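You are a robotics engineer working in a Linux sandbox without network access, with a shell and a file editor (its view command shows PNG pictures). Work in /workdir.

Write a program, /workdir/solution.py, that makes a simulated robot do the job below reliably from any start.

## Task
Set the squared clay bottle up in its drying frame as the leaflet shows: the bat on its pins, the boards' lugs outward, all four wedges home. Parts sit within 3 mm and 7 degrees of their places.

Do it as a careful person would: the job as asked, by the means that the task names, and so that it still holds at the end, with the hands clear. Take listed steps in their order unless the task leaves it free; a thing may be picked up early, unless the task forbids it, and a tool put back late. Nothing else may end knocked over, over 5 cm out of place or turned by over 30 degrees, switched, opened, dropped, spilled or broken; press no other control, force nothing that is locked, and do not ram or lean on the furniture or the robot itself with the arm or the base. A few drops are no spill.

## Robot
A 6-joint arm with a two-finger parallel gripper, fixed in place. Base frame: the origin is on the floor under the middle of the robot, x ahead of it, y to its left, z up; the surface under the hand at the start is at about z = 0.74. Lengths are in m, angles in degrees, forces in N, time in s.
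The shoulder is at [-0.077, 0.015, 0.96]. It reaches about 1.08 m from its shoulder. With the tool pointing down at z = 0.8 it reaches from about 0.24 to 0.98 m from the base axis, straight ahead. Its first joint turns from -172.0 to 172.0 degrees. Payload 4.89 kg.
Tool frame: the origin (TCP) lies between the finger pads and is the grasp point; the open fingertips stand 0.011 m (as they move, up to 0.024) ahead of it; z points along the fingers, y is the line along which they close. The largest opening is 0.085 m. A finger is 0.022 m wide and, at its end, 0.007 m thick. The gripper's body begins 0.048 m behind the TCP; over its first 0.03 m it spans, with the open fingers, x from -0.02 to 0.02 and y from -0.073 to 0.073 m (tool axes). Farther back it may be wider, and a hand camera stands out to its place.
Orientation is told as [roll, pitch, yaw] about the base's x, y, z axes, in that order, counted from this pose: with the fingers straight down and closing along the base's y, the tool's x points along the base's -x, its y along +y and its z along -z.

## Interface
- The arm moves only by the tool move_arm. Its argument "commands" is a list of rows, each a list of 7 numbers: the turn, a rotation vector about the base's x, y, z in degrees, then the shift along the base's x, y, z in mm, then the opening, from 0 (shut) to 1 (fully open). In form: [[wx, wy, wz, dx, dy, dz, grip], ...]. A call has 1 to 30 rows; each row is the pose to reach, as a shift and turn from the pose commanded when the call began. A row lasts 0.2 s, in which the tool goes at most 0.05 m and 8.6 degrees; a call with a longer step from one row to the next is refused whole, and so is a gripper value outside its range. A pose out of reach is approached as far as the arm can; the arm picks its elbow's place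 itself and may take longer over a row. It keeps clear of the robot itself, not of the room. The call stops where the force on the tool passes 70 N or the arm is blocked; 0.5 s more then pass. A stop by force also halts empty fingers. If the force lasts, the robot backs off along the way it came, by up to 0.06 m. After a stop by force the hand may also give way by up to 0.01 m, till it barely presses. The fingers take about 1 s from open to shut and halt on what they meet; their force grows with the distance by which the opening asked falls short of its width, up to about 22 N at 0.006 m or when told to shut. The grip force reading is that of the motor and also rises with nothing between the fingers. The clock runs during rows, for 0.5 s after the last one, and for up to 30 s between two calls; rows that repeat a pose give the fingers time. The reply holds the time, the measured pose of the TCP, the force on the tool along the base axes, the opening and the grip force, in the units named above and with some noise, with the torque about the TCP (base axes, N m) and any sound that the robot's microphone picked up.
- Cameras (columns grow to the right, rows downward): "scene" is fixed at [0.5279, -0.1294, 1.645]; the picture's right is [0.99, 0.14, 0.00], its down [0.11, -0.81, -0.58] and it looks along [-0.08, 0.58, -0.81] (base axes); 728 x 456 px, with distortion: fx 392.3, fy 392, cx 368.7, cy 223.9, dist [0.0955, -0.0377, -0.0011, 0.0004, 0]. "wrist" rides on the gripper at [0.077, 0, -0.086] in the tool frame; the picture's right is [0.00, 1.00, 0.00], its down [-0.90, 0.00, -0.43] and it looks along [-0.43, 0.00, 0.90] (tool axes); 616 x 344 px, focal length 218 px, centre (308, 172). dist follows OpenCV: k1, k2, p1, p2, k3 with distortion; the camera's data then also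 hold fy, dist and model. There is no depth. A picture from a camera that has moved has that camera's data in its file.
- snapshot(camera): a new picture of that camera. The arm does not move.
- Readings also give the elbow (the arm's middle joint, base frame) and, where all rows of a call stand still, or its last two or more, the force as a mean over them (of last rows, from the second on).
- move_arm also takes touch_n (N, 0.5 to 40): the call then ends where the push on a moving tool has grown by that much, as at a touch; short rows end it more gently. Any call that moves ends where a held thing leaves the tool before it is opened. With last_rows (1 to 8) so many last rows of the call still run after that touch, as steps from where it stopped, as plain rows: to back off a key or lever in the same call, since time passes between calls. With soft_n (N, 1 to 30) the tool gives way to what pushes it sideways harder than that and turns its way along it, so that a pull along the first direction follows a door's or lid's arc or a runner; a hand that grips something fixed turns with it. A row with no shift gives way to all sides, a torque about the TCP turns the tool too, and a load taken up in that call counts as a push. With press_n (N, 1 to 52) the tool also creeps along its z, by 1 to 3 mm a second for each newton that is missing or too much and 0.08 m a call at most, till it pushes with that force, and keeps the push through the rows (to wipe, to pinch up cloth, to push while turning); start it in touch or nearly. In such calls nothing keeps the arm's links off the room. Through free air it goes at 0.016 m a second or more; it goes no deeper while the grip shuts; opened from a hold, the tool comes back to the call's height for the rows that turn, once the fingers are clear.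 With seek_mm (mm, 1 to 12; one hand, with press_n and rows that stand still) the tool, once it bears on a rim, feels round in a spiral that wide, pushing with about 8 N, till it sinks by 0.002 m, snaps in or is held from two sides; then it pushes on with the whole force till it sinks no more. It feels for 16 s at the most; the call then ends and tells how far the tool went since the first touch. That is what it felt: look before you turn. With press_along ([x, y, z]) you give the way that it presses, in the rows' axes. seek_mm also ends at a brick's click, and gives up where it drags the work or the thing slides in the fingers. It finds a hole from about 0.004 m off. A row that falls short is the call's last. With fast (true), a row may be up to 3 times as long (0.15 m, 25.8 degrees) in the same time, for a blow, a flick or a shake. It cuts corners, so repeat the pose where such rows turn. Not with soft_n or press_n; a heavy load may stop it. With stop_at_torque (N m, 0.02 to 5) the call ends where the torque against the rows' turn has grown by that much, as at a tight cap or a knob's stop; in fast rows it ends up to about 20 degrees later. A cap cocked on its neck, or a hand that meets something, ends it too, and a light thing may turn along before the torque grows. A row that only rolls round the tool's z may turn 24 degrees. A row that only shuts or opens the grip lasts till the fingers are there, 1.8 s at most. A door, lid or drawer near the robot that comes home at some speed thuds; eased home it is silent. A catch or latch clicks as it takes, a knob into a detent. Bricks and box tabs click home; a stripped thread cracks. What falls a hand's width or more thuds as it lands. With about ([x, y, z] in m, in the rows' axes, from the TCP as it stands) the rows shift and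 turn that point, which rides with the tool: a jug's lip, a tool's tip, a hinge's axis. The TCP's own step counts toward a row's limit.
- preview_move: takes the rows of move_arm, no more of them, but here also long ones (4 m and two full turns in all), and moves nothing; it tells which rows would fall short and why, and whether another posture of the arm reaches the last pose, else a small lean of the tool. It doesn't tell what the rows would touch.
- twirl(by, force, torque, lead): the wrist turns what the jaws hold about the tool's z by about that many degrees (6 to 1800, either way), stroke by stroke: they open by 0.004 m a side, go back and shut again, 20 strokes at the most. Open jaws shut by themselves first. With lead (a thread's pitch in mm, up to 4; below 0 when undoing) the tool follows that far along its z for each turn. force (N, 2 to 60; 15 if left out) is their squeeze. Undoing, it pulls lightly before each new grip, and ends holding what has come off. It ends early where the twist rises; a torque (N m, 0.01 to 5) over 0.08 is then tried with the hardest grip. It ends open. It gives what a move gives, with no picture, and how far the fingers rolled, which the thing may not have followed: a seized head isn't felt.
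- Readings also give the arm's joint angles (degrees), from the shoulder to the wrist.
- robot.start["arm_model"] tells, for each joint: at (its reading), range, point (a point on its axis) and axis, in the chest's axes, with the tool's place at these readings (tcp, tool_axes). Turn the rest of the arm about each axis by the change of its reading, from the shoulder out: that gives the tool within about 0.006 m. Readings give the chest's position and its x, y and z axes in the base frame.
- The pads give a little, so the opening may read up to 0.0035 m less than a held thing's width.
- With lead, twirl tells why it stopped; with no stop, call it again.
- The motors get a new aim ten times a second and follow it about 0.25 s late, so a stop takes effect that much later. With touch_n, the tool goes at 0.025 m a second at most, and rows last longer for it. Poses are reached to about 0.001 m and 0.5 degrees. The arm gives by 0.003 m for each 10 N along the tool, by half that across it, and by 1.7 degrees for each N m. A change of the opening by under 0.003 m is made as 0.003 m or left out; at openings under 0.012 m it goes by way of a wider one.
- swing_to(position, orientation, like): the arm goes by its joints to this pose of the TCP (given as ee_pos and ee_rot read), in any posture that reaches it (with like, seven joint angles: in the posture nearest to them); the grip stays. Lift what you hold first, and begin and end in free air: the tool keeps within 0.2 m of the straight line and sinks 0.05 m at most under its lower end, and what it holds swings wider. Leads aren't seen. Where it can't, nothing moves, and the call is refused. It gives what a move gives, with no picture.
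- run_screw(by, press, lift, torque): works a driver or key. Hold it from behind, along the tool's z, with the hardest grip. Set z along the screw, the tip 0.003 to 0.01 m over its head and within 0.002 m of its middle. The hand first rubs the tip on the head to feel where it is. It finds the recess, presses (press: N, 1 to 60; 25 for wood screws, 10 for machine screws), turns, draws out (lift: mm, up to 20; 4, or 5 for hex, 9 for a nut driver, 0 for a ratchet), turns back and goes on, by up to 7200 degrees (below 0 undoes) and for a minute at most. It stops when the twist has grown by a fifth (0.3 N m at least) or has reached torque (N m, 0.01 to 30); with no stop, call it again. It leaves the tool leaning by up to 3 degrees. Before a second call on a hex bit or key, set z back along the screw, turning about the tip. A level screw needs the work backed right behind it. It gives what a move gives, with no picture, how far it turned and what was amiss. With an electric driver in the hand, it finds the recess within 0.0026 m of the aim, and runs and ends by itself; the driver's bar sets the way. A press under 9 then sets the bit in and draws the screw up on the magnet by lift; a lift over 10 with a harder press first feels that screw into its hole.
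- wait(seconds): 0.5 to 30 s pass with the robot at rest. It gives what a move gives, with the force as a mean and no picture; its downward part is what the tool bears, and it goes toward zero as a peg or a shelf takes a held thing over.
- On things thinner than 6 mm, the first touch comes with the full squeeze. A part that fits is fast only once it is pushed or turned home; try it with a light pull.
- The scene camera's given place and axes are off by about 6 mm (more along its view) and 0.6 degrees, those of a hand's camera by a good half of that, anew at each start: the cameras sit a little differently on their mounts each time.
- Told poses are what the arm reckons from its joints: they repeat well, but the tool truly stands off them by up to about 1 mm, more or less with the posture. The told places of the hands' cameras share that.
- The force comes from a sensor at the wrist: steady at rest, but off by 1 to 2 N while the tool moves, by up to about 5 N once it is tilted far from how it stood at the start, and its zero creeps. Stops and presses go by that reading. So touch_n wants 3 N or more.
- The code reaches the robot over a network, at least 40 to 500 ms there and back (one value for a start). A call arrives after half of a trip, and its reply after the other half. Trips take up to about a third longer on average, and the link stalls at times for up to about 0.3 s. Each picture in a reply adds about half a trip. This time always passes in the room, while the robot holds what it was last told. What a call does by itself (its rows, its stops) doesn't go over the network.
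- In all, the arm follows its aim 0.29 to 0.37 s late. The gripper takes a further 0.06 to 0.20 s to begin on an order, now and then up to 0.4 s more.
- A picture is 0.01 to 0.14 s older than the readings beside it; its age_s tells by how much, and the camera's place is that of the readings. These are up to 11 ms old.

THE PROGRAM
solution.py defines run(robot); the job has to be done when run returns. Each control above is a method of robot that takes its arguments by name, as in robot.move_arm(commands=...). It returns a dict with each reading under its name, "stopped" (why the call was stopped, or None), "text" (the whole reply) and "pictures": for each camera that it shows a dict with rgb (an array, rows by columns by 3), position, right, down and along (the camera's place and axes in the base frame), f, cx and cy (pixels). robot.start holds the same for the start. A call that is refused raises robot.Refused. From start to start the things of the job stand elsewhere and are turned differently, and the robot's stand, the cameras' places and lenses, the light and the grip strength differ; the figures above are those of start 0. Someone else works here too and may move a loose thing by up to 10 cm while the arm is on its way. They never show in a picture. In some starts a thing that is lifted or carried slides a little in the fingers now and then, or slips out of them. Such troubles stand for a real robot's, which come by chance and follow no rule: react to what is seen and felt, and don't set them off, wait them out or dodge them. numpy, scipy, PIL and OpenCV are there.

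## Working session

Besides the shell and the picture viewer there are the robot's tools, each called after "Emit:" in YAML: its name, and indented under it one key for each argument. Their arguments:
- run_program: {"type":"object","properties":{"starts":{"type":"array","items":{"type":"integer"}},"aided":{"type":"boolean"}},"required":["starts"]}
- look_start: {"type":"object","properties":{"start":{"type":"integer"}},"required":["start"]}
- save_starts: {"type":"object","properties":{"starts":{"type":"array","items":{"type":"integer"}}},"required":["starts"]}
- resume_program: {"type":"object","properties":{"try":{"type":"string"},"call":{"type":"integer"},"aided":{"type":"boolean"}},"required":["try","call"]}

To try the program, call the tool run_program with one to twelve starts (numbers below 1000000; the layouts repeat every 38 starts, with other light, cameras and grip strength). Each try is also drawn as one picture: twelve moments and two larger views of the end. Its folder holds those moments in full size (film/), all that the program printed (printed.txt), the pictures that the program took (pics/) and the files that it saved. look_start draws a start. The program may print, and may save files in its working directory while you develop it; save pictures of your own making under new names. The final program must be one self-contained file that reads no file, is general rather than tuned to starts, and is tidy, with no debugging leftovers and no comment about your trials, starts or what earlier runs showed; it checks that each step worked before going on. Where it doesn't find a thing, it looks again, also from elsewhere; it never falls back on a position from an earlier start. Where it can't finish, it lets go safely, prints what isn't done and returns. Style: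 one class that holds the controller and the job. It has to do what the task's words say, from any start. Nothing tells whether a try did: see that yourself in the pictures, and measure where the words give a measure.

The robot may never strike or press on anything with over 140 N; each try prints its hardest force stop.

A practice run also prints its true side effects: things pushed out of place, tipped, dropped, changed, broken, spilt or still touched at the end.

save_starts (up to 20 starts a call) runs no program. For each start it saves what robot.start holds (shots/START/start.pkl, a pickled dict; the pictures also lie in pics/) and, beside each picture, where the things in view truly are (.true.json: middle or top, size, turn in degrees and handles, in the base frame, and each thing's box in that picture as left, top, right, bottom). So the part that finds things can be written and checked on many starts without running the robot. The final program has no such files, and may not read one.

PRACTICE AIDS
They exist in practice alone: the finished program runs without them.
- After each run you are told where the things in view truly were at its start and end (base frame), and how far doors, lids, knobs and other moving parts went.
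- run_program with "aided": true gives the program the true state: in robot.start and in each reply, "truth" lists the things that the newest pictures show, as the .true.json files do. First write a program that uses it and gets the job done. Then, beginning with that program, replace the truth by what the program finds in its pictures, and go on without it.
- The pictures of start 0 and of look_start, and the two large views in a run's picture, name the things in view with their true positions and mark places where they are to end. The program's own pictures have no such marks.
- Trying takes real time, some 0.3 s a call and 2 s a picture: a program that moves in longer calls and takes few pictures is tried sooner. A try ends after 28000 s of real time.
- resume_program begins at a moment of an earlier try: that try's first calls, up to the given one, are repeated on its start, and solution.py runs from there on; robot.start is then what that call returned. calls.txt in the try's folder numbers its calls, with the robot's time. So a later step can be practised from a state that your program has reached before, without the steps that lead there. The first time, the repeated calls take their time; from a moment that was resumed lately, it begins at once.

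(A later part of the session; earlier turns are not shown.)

```bash
cd /workdir && ls -la . src dev w runs && wc -l src/*.py
```

```text
.:
total 124
drwxr-xr-x  9 agent agent  4096 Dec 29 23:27 .
drwxr-xr-x 22 root  root   4096 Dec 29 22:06 ..
-rw-r--r--  1 agent agent   300 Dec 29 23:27 build.py
drwxr-xr-x  2 agent agent  4096 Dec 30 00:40 dev
drwxr-xr-x  2 agent agent  4096 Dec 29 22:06 pics
drwxr-xr-x 24 agent agent  4096 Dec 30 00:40 runs
drwxr-xr-x 40 agent agent  4096 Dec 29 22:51 shots
-rw-r--r--  1 agent agent 81171 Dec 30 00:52 solution.py
drwxr-xr-x  2 agent agent  4096 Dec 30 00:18 src
drwxr-xr-x  3 agent agent  4096 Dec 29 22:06 start0
drwxr-xr-x  2 agent agent  4096 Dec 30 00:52 w

dev:
total 24
drwxr-xr-x 2 agent agent 4096 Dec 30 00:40 .
drwxr-xr-x 9 agent agent 4096 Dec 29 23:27 ..
-rw-r--r-- 1 agent agent  843 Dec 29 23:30 log.py
-rw-r--r-- 1 agent agent 2317 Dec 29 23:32 survey.py
-rw-r--r-- 1 agent agent 4252 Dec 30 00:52 trace.py

runs:
total 96
drwxr-xr-x 24 agent agent 4096 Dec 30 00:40 .
drwxr-xr-x  9 agent agent 4096 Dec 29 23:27 ..
drwxr-xr-x  3 agent agent 4096 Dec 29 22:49 002_start1
drwxr-xr-x  4 agent agent 4096 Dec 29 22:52 004_start10
drwxr-xr-x  4 agent agent 4096 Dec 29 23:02 005_start22
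drwxr-xr-x  4 agent agent 4096 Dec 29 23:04 006_start22
drwxr-xr-x  4 agent agent 4096 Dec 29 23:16 007_start22
drwxr-xr-x  4 agent agent 4096 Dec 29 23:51 010_start0
drwxr-xr-x  4 agent agent 4096 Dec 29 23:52 011_start10
drwxr-xr-x  4 agent agent 4096 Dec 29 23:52 011_start11
drwxr-xr-x  4 agent agent 4096 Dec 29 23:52 011_start12
drwxr-xr-x  4 agent agent 4096 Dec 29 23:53 011_start14
drwxr-xr-x  4 agent agent 4096 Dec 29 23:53 011_start15
drwxr-xr-x  4 agent agent 4096 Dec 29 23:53 011_start18
drwxr-xr-x  4 agent agent 4096 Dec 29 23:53 011_start19
drwxr-xr-x  4 agent agent 4096 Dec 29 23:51 011_start2
drwxr-xr-x  4 agent agent 4096 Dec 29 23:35 011_start20
drwxr-xr-x  4 agent agent 4096 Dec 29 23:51 011_start4
drwxr-xr-x  4 agent agent 4096 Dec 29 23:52 011_start5
drwxr-xr-x  4 agent agent 4096 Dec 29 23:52 011_start9
drwxr-xr-x  4 agent agent 4096 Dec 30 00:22 012_start18
drwxr-xr-x  4 agent agent 4096 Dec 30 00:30 013_start18
drwxr-xr-x  4 agent agent 4096 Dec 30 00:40 014_start18
drwxr-xr-x  4 agent agent 4096 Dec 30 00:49 015_start18

src:
total 96
drwxr-xr-x 2 agent agent  4096 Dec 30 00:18 .
drwxr-xr-x 9 agent agent  4096 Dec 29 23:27 ..
-rw-r--r-- 1 agent agent 12657 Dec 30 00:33 a_base.py
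-rw-r--r-- 1 agent agent  5944 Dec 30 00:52 b_camera.py
-rw-r--r-- 1 agent agent  6707 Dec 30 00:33 c_fit.py
-rw-r--r-- 1 agent agent 14779 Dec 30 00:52 d_find.py
-rw-r--r-- 1 agent agent 11066 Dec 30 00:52 e_plan.py
-rw-r--r-- 1 agent agent 24919 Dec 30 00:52 f_job.py

w:
total 9372
drwxr-xr-x 2 agent agent    4096 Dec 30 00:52 .
drwxr-xr-x 9 agent agent    4096 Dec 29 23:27 ..
-rw-r--r-- 1 agent agent    4144 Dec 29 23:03 base.py
-rw-r--r-- 1 agent agent    4018 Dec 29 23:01 cal.py
-rw-r--r-- 1 agent agent    1799 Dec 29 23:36 fitbottle.py
-rw-r--r-- 1 agent agent     510 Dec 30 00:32 hv.py
-rw-r--r-- 1 agent agent 2530423 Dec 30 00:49 m1.png
-rw-r--r-- 1 agent agent 4211721 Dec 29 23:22 m2.png
-rw-r--r-- 1 agent agent 2663880 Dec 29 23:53 m3.png
-rw-r--r-- 1 agent agent    4964 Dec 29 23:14 meas.py
-rw-r--r-- 1 agent agent     816 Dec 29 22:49 mont.py
-rw-r--r-- 1 agent agent    1656 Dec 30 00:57 o1.txt
-rw-r--r-- 1 agent agent    1725 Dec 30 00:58 o2.txt
-rw-r--r-- 1 agent agent    1216 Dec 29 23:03 orth.py
-rw-r--r-- 1 agent agent    4266 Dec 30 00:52 rl.py
-rw-r--r-- 1 agent agent     688 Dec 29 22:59 show.py
-rw-r--r-- 1 agent agent   76072 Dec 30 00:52 sol.py
-rw-r--r-- 1 agent agent     708 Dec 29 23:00 t1.py
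-rw-r--r-- 1 agent agent     830 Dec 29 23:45 t2.py
-rw-r--r-- 1 agent agent    1439 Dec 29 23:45 t_find.py
-rw-r--r-- 1 agent agent    1476 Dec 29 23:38 t_guess.py
-rw-r--r-- 1 agent agent     745 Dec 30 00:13 t_plan.py
-rw-r--r-- 1 agent agent    2068 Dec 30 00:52 t_plan2.py
-rw-r--r-- 1 agent agent    1574 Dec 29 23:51 t_room.py
-rw-r--r-- 1 agent agent     725 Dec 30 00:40 t_settle.py
-rw-r--r-- 1 agent agent     801 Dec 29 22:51 tab.py
-rw-r--r-- 1 agent agent    1135 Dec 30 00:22 tv.py
  267 src/a_base.py
  129 src/b_camera.py
  125 src/c_fit.py
  270 src/d_find.py
  213 src/e_plan.py
  500 src/f_job.py
 1504 total
```

```bash
cd /workdir && cat src/a_base.py
```

```text
"""Sets the squared clay bottle up in its drying frame.

Order of work, as on the leaflet: bat, two boards, bottle, two boards, collar, four wedges.
Everything is found with the wrist camera, by fitting the parts' edges to its pictures.
Lengths are in mm, angles in degrees, poses are 4 x 4 matrices in the robot's base frame.
"""
from functools import lru_cache
from itertools import product
from types import SimpleNamespace as Record

import cv2
import numpy as np
from numpy.linalg import inv, norm
from scipy.optimize import least_squares
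from scipy.spatial import ConvexHull
from scipy.spatial.transform import Rotation

TABLE = 740.0
UP = np.array([0.0, 0.0, 1.0])


# ---------------------------------------------------------------- poses

def frame(axes, origin):
    pose = np.eye(4)
    pose[:3, :3], pose[:3, 3] = axes, origin
    return pose


def shift(x=0.0, y=0.0, z=0.0):
    return frame(np.eye(3), (x, y, z))


def turn(x=0.0, y=0.0, z=0.0):
    """The pose that is turned by this rotation vector."""
    return frame(cv2.Rodrigues(np.radians([float(x), float(y), float(z)]))[0], 0.0)


def placed(pose, points):
    """Points of a pose's own frame, seen from outside it. Takes a stack of poses too."""
    return points @ np.swapaxes(pose[..., :3, :3], -1, -2) + pose[..., None, :3, 3]


def unit(vectors):
    return vectors / (norm(vectors, axis=-1, keepdims=True) + 1e-12)


def bearing(vector):
    return np.degrees(np.arctan2(vector[1], vector[0]))


def polar(radius, azimuth, z=TABLE):
    return np.array([radius * np.cos(np.radians(azimuth)), radius * np.sin(np.radians(azimuth)), z])


def difference(start, end):
    """The turn and the shift, along the base's axes, that lead from one pose to another."""
    spin = Rotation.from_matrix(end[:3, :3] @ start[:3, :3].T).as_rotvec(degrees=True)
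    return spin, end[:3, 3] - start[:3, 3]


def apart(start, end):
    """Angle and distance between two poses."""
    return tuple(norm(part) for part in difference(start, end))


def line(start, end, step, angle=7.5):
    """Evenly spaced poses after start, up to end."""
    spin, way = difference(start, end)
    count = int(np.ceil(max(norm(way) / step, norm(spin) / angle, 1e-6)))
    return [frame(turn(*spin * share)[:3, :3] @ start[:3, :3], start[:3, 3] + way * share)
            for share in np.arange(1, count + 1) / count]


# ---------------------------------------------------------------- the arm

DOWN = turn(y=180)
SHOULDER = np.array([60.0, 0.0, 960.0])
UPPER_ARM, FOREARM, SIDE_STEP, WRIST_STEP, HAND = 425.0, 392.0, 134.0, 100.0, 242.0
JOINT_LOW = np.array([-165.0, -90.0, 14.0, -62.0, 20.0, -174.0])
JOINT_HIGH = np.array([165.0, 108.0, 158.0, 268.0, 160.0, 174.0])
FULLY_OPEN = 85.0


def posture(tools):
    """Inverse kinematics, elbow up, for a stack of tool poses."""
    tools = np.asarray(tools).reshape(-1, 4, 4)
    x, y, z, tcp = (tools[:, :3, k] for k in range(4))
    wrist = tcp - HAND * z - SHOULDER
    reach = np.maximum(np.hypot(wrist[:, 0], wrist[:, 1]), SIDE_STEP)
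    swing = np.arctan2(wrist[:, 1], wrist[:, 0]) - np.arcsin(SIDE_STEP / reach)
    ahead = np.stack([np.cos(swing), np.sin(swing), 0 * swing], 1)
    left = np.cross(UP, ahead)
    link = unit(np.cross(z, left))
    knee = wrist - WRIST_STEP * link
    out, high = (knee * ahead).sum(1), knee[:, 2]
    cosine = np.clip((out ** 2 + high ** 2 - UPPER_ARM ** 2 - FOREARM ** 2) / (2 * UPPER_ARM * FOREARM), -1, 1)
    bend = np.arccos(cosine)
    lean = np.arctan2(out, high) - np.arctan2(FOREARM * np.sin(bend), UPPER_ARM + FOREARM * cosine)
    pitch = np.arctan2(-link[:, 2], (link * ahead).sum(1))
    side = np.arccos(np.clip((z * left).sum(1), -1, 1))
    roll = np.arctan2((link * y).sum(1), -(link * x).sum(1))
    joints = np.degrees(np.stack([swing, lean, bend, lean + bend - pitch, side, roll], 1))
    elbow = UPPER_ARM * (np.sin(lean)[:, None] * ahead + np.cos(lean)[:, None] * UP)
    cuff = knee - SIDE_STEP * left
    spine = [wrist + 90 * z, wrist + 45 * z, wrist, wrist - 15 * z, (wrist + knee) / 2, knee, knee - 12 * link,
             (knee + cuff) / 2, cuff] + [cuff + (elbow - cuff) * share for share in (0.15, 0.3, 0.5)]
    return Record(slack=np.minimum(joints - JOINT_LOW, JOINT_HIGH - joints).min(1), joints=joints,
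                  angles=np.degrees(np.stack([swing, pitch, side, roll], 1)), spine=np.stack(spine, 1) + SHOULDER)


def tool_axes(swing, pitch, side, roll):
    """The tool's axes for the four angles that posture() gives."""
    return (turn(z=swing) @ turn(y=pitch) @ turn(x=90 - side) @ DOWN @ turn(z=roll))[:3, :3]


def arc(start, end, bow=0.0):
    """Poses from start to end, round the base, that keep the wrist's joints within their ranges."""
    angles = posture([start, end]).angles
    radii = [norm(pose[:2, 3]) for pose in (start, end)]
    azimuths = [bearing(pose[:2, 3]) for pose in (start, end)]
    length = norm(end[:3, 3] - start[:3, 3]) + 2 * abs(bow)
    count = int(np.ceil(max(length / 12, np.abs(angles[1] - angles[0]).sum() / 4, 1)))
    poses = []
    for share in np.arange(1, count + 1) / count:
        def mix(a, b):
            return a + (b - a) * share
        spot = polar(mix(*radii) + bow * np.sin(np.pi * share), mix(*azimuths), mix(start[2, 3], end[2, 3]))
        poses.append(frame(tool_axes(*mix(*angles)), spot))
    return poses


def fingertip(opening):
    """How far the fingertips stand ahead of the TCP."""
    return float(np.interp(opening, [0, 13, 28, 42, 54, 60, 72, 85], [23.9, 24, 23.5, 22.2, 19.9, 18.9, 15.5, 10.7]))


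def box(x0, x1, y0, y1, z0, z1):
    return np.array(list(product((x0, x1), (y0, y1), (z0, z1))), float)


def finger_boxes(opening):
    half, tip = opening / 2, fingertip(opening)
    one = [box(-11, 11, half, half + 7.5, tip - 39, tip),
           box(-10, 10, half + 5, half + 13.5, tip - 39, tip - 7),
           box(-10, 10, half + 5, half + 24, tip - 45, tip - 30),
           box(-20, 20, half - 6, half + 38, tip - 60, tip - 39),
           box(-20, 20, 20, min(73, half + 46), -90, tip - 55)]
    return one + [corners * [1, -1, 1] for corners in one]


@lru_cache(None)
def hand_points(opening):
    """Points on the skin of the fingers, the gripper's body and its cameras, in the tool's frame."""
    rigid = [box(-20, 20, -25, 25, -90, -48), box(-34, 34, -34, 34, -150, -85),
             box(62, 99, -22, 22, -114, -76), box(34, 62, -15, 15, -125, -100), box(-52, -30, -17, 17, -120, -72)]
    points = []
    for corners in finger_boxes(opening) + rigid:
        low, high = corners.min(0), corners.max(0)
        pitch = 7.5 if high[2] > 0 else 16
        grid = np.array(list(product(*(np.linspace(a, b, int(np.ceil((b - a) / pitch)) + 1)
                                       for a, b in zip(low, high)))))
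        on_faces = (np.isclose(grid, low) | np.isclose(grid, high)).sum(1)
        points.append(grid[(on_faces > 1) | np.isclose(grid[:, 2], high[2])])
    return np.concatenate(points)


# ---------------------------------------------------------------- the parts' shapes

def ring(radius, z, x=0.0, sides=24):
    angles = (np.arange(sides) + 0.5) * 2 * np.pi / sides
    radius = radius / np.cos(np.pi / sides)
    return np.stack([x + radius * np.cos(angles), radius * np.sin(angles), np.full(sides, float(z))], 1)


def drum(radius, z0, z1, top_radius=None, x=0.0, sides=24):
    return np.concatenate([ring(radius, z0, x, sides), ring(top_radius or radius, z1, x, sides)])


def oblong(x0, x1, y0, y1, z):
    return np.array([[x0, y0, z], [x1, y0, z], [x1, y1, z], [x0, y1, z]], float)


def squircle(half, power, z):
    points = ring(1.0, z, sides=32)
    points[:, :2] *= half / norm(points[:, :2], power, axis=1, keepdims=True)
    return points


def depth_in(shape, points):
    """Distance of points from a shape, negative inside it; a little short off its corners."""
    return np.maximum.reduceat(shape.planes[:, :3] @ points.T + shape.planes[:, 3:], shape.first).min(0)


def make_shape(name, solids, marks=(), unseen=(), pitch=3.0, crease=0.8):
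    """A rigid body of convex solids, with points along its edges. Marks are outlines on level faces."""
    planes, edges = [], []
    for index, corners in enumerate([*solids, *unseen]):
        hull = ConvexHull(corners)
        planes.append(np.unique(hull.equations.round(5), axis=0))
        for face, others in enumerate(hull.neighbors if index < len(solids) else ()):
            for k, other in enumerate(others):
                normals = hull.equations[[face, other], :3]
                if other > face and normals[0] @ normals[1] < 0.9995:
                    edges.append((*corners[np.delete(hull.simplices[face], k)], *normals, False))
    edges += [(a, b, UP, UP, True) for loop in marks for a, b in zip(loop, np.roll(loop, -1, 0))]
    shape = Record(name=name, solids=list(solids), pitch=pitch,
                   planes=np.concatenate(planes), first=np.cumsum([0] + [len(p) for p in planes[:-1]]))
    samples = []
    for a, b, one, other, mark in edges:
        count = max(1, round(norm(b - a) / pitch))
        samples += [(a + (b - a) * (k + 0.5) / count, unit(b - a), one, other, [mark] * 3) for k in range(count)]
    samples = np.random.default_rng(0).permutation(np.array(samples, float))
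    points, along, one, other, mark = samples.transpose(1, 0, 2)
    mark = mark[:, 0] > 0
    out, across = unit(one + other), unit(one - other)
    free = [depth_in(shape, points + 0.3 * (out + sign * 1.6 * across)) > 0 for sign in (1, -1)]
    covered = depth_in(shape, points + 0.3 * out) < 0
    keep = mark | np.where(covered, free[0] != free[1], free[0] & free[1])
    lift = 0.4 * np.where(covered[:, None], np.where(free[0][:, None], across, -across), out)
    shape.points, shape.along, shape.one, shape.other = points[keep], along[keep], one[keep], other[keep]
    shape.lifted = (points + lift)[keep]
    shape.sharp = (mark | ((one * other).sum(1) < crease))[keep]
    everything = np.concatenate([*solids, *unseen])
    shape.low, shape.high = everything.min(0), everything.max(0)
    shape.middle = (shape.low + shape.high) / 2
    shape.radius = norm(everything - shape.middle, axis=1).max()
    between = (shape.points + np.roll(shape.points, 1, 0)) / 2
    shape.inner = between[np.argsort(depth_in(shape, between))[:40]]
    return shape


def section(half_width, y0, y1, z):
    return oblong(-half_width, half_width, y0, y1, z)


PIN_RADIUS, SLOT_RADIUS, SLOT_DEPTH, BAT_HEIGHT = 85.0, 33.9, 18.0, 27.0
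BOARD_WIDTH, BOARD_HEIGHT, LUG_TOP = 54.0, 116.0, 93.0
COLLAR_HEIGHT, HEAD_HEIGHT, BLADE_LENGTH, BOTTLE_HEIGHT = 16.0, 20.0, 34.0, 150.0
RACK_SLOTS, RACK_FLOOR = (-78.0, -26.0, 26.0, 78.0), 8.0

# A board's origin is the middle of its foot, a wedge's the top of its blade; both have y outward.
BOARD = make_shape("board", [
    np.concatenate([section(25.5, -3.5, 3.5, 0), section(27, -5, 5, 2.5), section(27, -5, 5, 108),
                    section(27, -5, 2, BOARD_HEIGHT)]),
    box(15, 26, 5, 13, 84, LUG_TOP), box(-26, -15, 5, 13, 84, LUG_TOP)], pitch=2.5, crease=0.9)
WEDGE = make_shape("wedge", [box(-14, 14, 0, 12.6, 0, HEAD_HEIGHT),
                    np.concatenate([section(10, 0, 5.7, 0), section(7.75, 0, 1.4, -BLADE_LENGTH)])], pitch=1.5)
COLLAR = make_shape("collar", [placed(turn(z=90 * k), box(*sides, 0, COLLAR_HEIGHT)) for k in range(4) for sides in (
    (45.15, 53.5, -74, 74), (39.7, 45.15, 10.6, 74), (39.7, 45.15, -74, -10.6))])
BOTTLE = make_shape("bottle", [
    np.concatenate([squircle(26, 6, 0), squircle(28, 6, 4), squircle(28, 6, 88), squircle(21, 2.5, 106), ring(13, 121)]),
    drum(13, 121, 140),
    np.concatenate([ring(13, 140), ring(17.5, 146), ring(18.2, 147.7), ring(17.5, 149.3), ring(15.8, BOTTLE_HEIGHT)])],
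    pitch=2.5)
# The bat's origin is the top of its plinth; its holes, and the wheel's pins, lie on the x axis.
BAT = make_shape(
    "bat",
    [drum(100, -BAT_HEIGHT, -SLOT_DEPTH, sides=64), box(-51, 51, -51, 51, -SLOT_DEPTH, 0),
     box(-20, 20, 76, 88, -SLOT_DEPTH, -0.5), box(-20, 20, -88, -76, -SLOT_DEPTH, -0.5)],
    marks=[mark for side in (1, -1) for mark in (
        oblong(side * 28.45, side * 39.3, -27.7, 27.7, 0), ring(6.1, -SLOT_DEPTH, side * PIN_RADIUS))])
WHEEL = make_shape("wheel", [drum(97.6, -10, 0, sides=64)] + [drum(4.8, 0, 14.5, 2.6, side * PIN_RADIUS, 16) for side in (1, -1)],
                   unseen=[drum(60, -45, -10, sides=12)], pitch=1.5)
STAND = make_shape("stand", [drum(60, 0, 30)])
RACK = make_shape("board rack", [box(-38, 38, -100, 100, 0, 26)], marks=[section(28, y - 5.8, y + 5.8, 26) for y in RACK_SLOTS])
WEDGE_RACK = make_shape("wedge rack", [box(-22, 22, -95, 95, 0, 44)])
```

```bash
cd /workdir && cat src/b_camera.py src/c_fit.py
```

```text
# ---------------------------------------------------------------- pictures

MOUNT = shift(77, 0, -86) @ turn(y=-25.5) @ turn(z=90)


def make_picture(data, tool, opening, mount):
    rgb = np.asarray(data["rgb"])
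    picture = Record(rgb=rgb, f=data["f"], centre=np.array([data["cx"] - 0.5, data["cy"] - 0.5]),
                     tool=tool, opening=opening, slopes=None)
    picture.tones = tones(picture)
    set_mount(picture, mount)
    return picture


def set_mount(picture, mount):
    """Puts the camera on the hand, and blanks what the fingers hide from it."""
    picture.camera = picture.tool @ mount
    hidden = np.ones(picture.rgb.shape[:2], np.uint8)
    hidden[3:-3, 3:-3] = 0
    for corners in finger_boxes(picture.opening) + [box(-20, 20, -40, 40, -60, -48)]:
        corners = np.clip(corners, [-14, -99, -65], [14, 99, 99])
        pixels, _ = project(picture, placed(picture.tool, corners))
        cv2.fillConvexPoly(hidden, cv2.convexHull(pixels.round().astype(np.int32)), 1)
    picture.usable = 1 - cv2.dilate(hidden, np.ones((7, 7), np.uint8))


def project(picture, points):
    local = (points - picture.camera[:3, 3]) @ picture.camera[:3, :3]
    depth = np.maximum(local[..., 2], 1.0)
    return local[..., :2] / depth[..., None] * picture.f + picture.centre, depth


def on_level(picture, pixels, z):
    """Where the rays through these pixels meet the height z."""
    rays = np.concatenate([(pixels - picture.centre) / picture.f, np.ones_like(pixels[..., :1])], -1)
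    rays = rays @ picture.camera[:3, :3].T
    return picture.camera[:3, 3] + rays * (z - picture.camera[2, 3]) / np.minimum(rays[..., 2:], -1e-6)


def sample(image, pixels, method=cv2.INTER_LINEAR):
    grid = pixels.reshape(-1, pixels.shape[-2], 2).astype(np.float32)
    return cv2.remap(image, grid, None, method).reshape(pixels.shape[:-1] + image.shape[2:])


def viewpoint(target, distance, azimuth, slant=0.0):
    """The tool pose whose camera sees the target clear of the fingers, looking slant away from straight down."""
    sight = turn(z=azimuth) @ turn(y=-slant)
    pose = sight @ turn(y=12) @ DOWN
    pose[:3, 3] = target + distance * sight[:3, 2] - pose[:3, :3] @ MOUNT[:3, 3]
    return pose


def level_grid(centre, reach, step):
    """Points of a level square; its rows go along y."""
    steps = np.arange(-reach, reach + step / 2, step)
    x, y = np.meshgrid(centre[0] + steps, centre[1] + steps)
    return np.dstack([x, y, np.full(x.shape, centre[2])]).astype(np.float32)


def from_above(picture, image, grid, slant=60.0):
    """An image of this picture, redrawn on a level grid, and where it is valid."""
    pixels, _ = project(picture, grid)
    rays = grid - picture.camera[:3, 3]
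    steep = np.hypot(rays[..., 0], rays[..., 1]) < -rays[..., 2] * np.tan(np.radians(slant))
    return sample(image, pixels), steep & (sample(picture.usable, pixels, cv2.INTER_NEAREST) > 0)


def blur(image, sigma):
    return cv2.GaussianBlur(image, (0, 0), sigma)


def grain_matches(pictures, table, step=1.6):
    """Spots of the table's grain, as pixels in two pictures each."""
    middle = np.mean([picture.camera[:3, 3] for picture in pictures], 0)
    grid = level_grid([middle[0], middle[1], table], 680, step)
    layers = []
    for picture in pictures:
        grey, valid = from_above(picture, np.log(picture.rgb[..., 1:].mean(2, dtype=np.float32) + 8), grid, 52)
        grain = blur(grey, 1.0) - blur(grey, 4.0)
        strong = cv2.dilate((np.abs(grain) > 0.2).astype(np.uint8), np.ones((9, 9), np.uint8)) > 0
        grain /= np.sqrt(blur(grain ** 2, 6.0) + 1e-4)
        valid = cv2.erode((valid & ~strong).astype(np.uint8), np.ones((19, 19), np.uint8))
        layers.append((np.clip(128 + 45 * grain, 0, 255).astype(np.uint8), valid))
    matches = []
    for i, (grain, valid) in enumerate(layers):
        spots = cv2.goodFeaturesToTrack(grain, 250, 0.05, 10, mask=valid, blockSize=13)
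        for j in range(i + 1, len(layers) if spots is not None else 0):
            here = spots[layers[j][1][spots[:, 0, 1].astype(int), spots[:, 0, 0].astype(int)] > 0]
            if len(here) < 8:
                continue
            there, found, error = cv2.calcOpticalFlowPyrLK(grain, layers[j][0], here, None, winSize=(21, 21), maxLevel=1)
            good = (found[:, 0] > 0) & (error[:, 0] < 22)
            ends = [grid[0, 0] + np.pad(step * cells[good, 0], ((0, 0), (0, 1))) for cells in (here, there)]
            matches.append((pictures[i], project(pictures[i], ends[0])[0], pictures[j], project(pictures[j], ends[1])[0]))
    return matches


def calibrate(pictures):
    """How the camera truly sits on the hand: the way in which the table's grain overlaps between pictures."""
    def mount_for(state):
        return shift(*state[3:6]) @ MOUNT @ turn(*state[:3])

    def misfit(state):
        mount = mount_for(state)
        for picture in pictures:
            picture.camera = picture.tool @ mount
        gaps = [(on_level(one, here, TABLE + state[6]) - on_level(other, there, TABLE + state[6]))[:, :2].ravel()
                for one, here, other, there in matches]
        return np.concatenate(gaps + [state * [0.2, 0.2, 0.2, 0.02, 0.02, 0.02, 0.2]])

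    state = np.zeros(7)
    for scale in (1.5, 0.5, 0.4):
        matches = grain_matches(pictures, TABLE + state[6])
        state = least_squares(misfit, state, loss="cauchy", f_scale=scale).x
        for picture in pictures:
            set_mount(picture, mount_for(state))
    return mount_for(state)


def told_camera(data):
    axes = Rotation.from_matrix(np.stack([data["right"], data["down"], data["along"]], 1)).as_matrix()
    return frame(axes, 1000 * np.asarray(data["position"]))


def tool_from_camera(camera, offset):
    """The camera's told pose is finer than the tool's, but it is off by a fixed turn and shift."""
    return frame(turn(*offset[:3])[:3, :3] @ camera[:3, :3], camera[:3, 3] + offset[3:]) @ inv(MOUNT)


# ---------------------------------------------------------------- fitting shapes to pictures

def middle(thing):
    return placed(thing.pose, thing.shape.middle[None])[0]


def strays(thing, other, picture):
    """How many pixels lie between two things of one shape, where they differ most."""
    one, two = (project(picture, placed(pose, thing.shape.points))[0] for pose in (thing.pose, other.pose))
    return np.percentile(norm(one - two, axis=1), 90)


def blocked(shape, points, eye):
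    """Which points the shape hides from the eye, all in the shape's frame."""
    near = shape.planes[:, :3] @ points.T + shape.planes[:, 3:]
    far = shape.planes[:, :3] @ eye[:, None] + shape.planes[:, 3:]
    crossing = near / np.where(near == far, 1e-9, near - far)
    enter = np.maximum.reduceat(np.where(near > 0, np.where(far > 0, 2.0, crossing), 0.0), shape.first)
    leave = np.minimum.reduceat(np.where(far > 0, crossing, 1.0), shape.first)
    return (enter < leave).any(0)


def outline(thing, picture, others=(), spacing=1.6):
    """The points on a thing's edges that this picture should show, with their pixels and normals there."""
    shape, eye = thing.shape, picture.camera[:3, 3]
    own_eye = placed(inv(thing.pose), eye[None])[0]
    sight = own_eye - shape.points
    one, other = (sight * shape.one).sum(1) > 0, (sight * shape.other).sum(1) > 0
    index = np.flatnonzero(np.where(shape.sharp, one | other, one != other))
    scale = picture.f / norm(own_eye - shape.middle)
    index = index[:int(len(index) * min(1.0, shape.pitch * scale / spacing))]
    points = placed(thing.pose, shape.points[index])
    pixels, depth = project(picture, points)
    along = project(picture, points + shape.along[index] @ thing.pose[:3, :3].T)[0] - pixels
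    cell = np.clip(pixels.round().astype(int), 0, np.array(picture.usable.shape[::-1]) - 1)
    keep = (picture.usable[cell[:, 1], cell[:, 0]] > 0) & (norm(along, axis=1) * depth > 0.3 * picture.f)
    keep &= points[:, 2] > TABLE - 6
    if keep.any():
        keep[keep] = ~blocked(shape, shape.lifted[index[keep]], own_eye)
    ray = unit(middle(thing) - eye)
    for rival in others:
        if rival is not thing and keep.any() and \
                norm(np.cross(middle(rival) - eye, ray)) < rival.shape.radius + shape.radius:
            back = inv(rival.pose)
            starts = points[keep] + unit(eye - points[keep])
            keep[keep] = ~blocked(rival.shape, placed(back, starts), placed(back, eye[None])[0])
    return Record(picture=picture, index=index[keep], pixels=pixels[keep],
                  normals=unit(along[keep])[:, ::-1] * [1, -1])


def slopes(picture):
    """Colour gradients, and the steepness from which on one counts as an edge."""
    if picture.slopes is None:
        rgb = blur(picture.rgb.astype(np.float32), 0.7)
        dx, dy = (cv2.Sobel(rgb, -1, k, 1 - k, scale=1 / 8) for k in (1, 0))
        light = blur(rgb.mean(2), 4.0) + 25
        grain = np.median((np.sqrt((dx ** 2 + dy ** 2).sum(2)) / light)[picture.usable > 0])
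        picture.slopes = Record(dx=dx, dy=dy, edge=light * (0.012 + 1.8 * grain))
    return picture.slopes


def snap_to_edges(seen, reach):
    """For each outline point: how far along its normal the likeliest edge lies, and how much like an edge that is."""
    steep = slopes(seen.picture)
    steps = np.arange(-reach - 0.5, reach + 0.6, 0.5)
    normal = seen.normals[:, None, :].astype(np.float32)
    spots = seen.pixels[:, None] + steps[:, None] * normal
    dx, dy = sample(steep.dx, spots), sample(steep.dy, spots)
    across = norm(dx * normal[..., :1] + dy * normal[..., 1:], axis=2)
    askew = norm(dx * normal[..., 1:] - dy * normal[..., :1], axis=2)
    strength = np.maximum(across - askew, 0) / sample(steep.edge, seen.pixels[None])[0, :, None]
    before, peak, after = across[:, :-2], across[:, 1:-1], across[:, 2:]
    merit = (strength ** 2 / (1 + strength ** 2))[:, 1:-1] * ((peak > before) & (peak >= after))
    best = (np.arange(len(merit)), (merit * np.exp(-0.5 * (steps[1:-1] / reach) ** 2)).argmax(1))
    nudge = 0.25 * (before[best] - after[best]) / np.minimum(before[best] - 2 * peak[best] + after[best], -1e-6)
    return steps[1:-1][best[1]] + np.clip(nudge, -0.25, 0.25), merit[best]


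def outlines(thing, pictures, others, spacing=1.6):
    return [seen for seen in (outline(thing, picture, others, spacing) for picture in pictures) if len(seen.index) > 3]


def agreement(thing, pictures, others=()):
    """The share of the expected edge points that are there, and their number."""
    merits = [merit * np.exp(-0.5 * (offset / 0.7) ** 2)
              for offset, merit in (snap_to_edges(seen, 1.5) for seen in outlines(thing, pictures, others))]
    merits = np.concatenate(merits) if merits else np.zeros(0)
    return merits.sum() / (len(merits) + 5), len(merits)


def nudged(pose, pivot, state):
    """A pose, turned and shifted by six numbers along the pivot's axes."""
    return pivot @ shift(*state[3:]) @ turn(*state[:3]) @ inv(pivot) @ pose


def fit(thing, pictures, others, spread, pivot=None, reaches=(5, 3, 2, 1.5)):
    """Moves a thing onto its edges. spread tells how far it may turn and shift along the pivot's axes."""
    pivot = shift(*middle(thing)) if pivot is None else pivot
    start, state = thing.pose, np.zeros(6)
    prior = np.diag(np.asarray(spread, float) ** -2.0)
    for reach in reaches:
        rows, offsets, merits = [], [], []
        for seen in outlines(thing, pictures, others):
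            offset, merit = snap_to_edges(seen, reach)
            picture, points = seen.picture, placed(thing.pose, thing.shape.points[seen.index])
            slant = (seen.normals * (seen.pixels - picture.centre)).sum(1, keepdims=True)
            pull = np.hstack([picture.f * seen.normals, -slant]) / project(picture, points)[1][:, None]
            pull = pull @ picture.camera[:3, :3].T @ pivot[:3, :3]
            lever = placed(inv(pivot), points) - state[3:]
            rows.append(np.hstack([np.radians(np.cross(lever, pull)), pull]))
            offsets.append(offset)
            merits.append(merit)
        if not rows:
            break
        rows, offsets, merits = np.concatenate(rows), np.concatenate(offsets), np.concatenate(merits)
        step = np.zeros(6)
        for scale in (reach, reach / 2, reach / 3, reach / 4):
            weights = merits / (1 + ((offsets - rows @ step) / scale) ** 2)
            step = np.linalg.solve(rows.T @ (rows * weights[:, None]) + prior,
                                   rows.T @ (offsets * weights) - prior @ state)
        state += step
        thing.pose = nudged(start, pivot, state)
    return agreement(thing, pictures, others)[0]
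```

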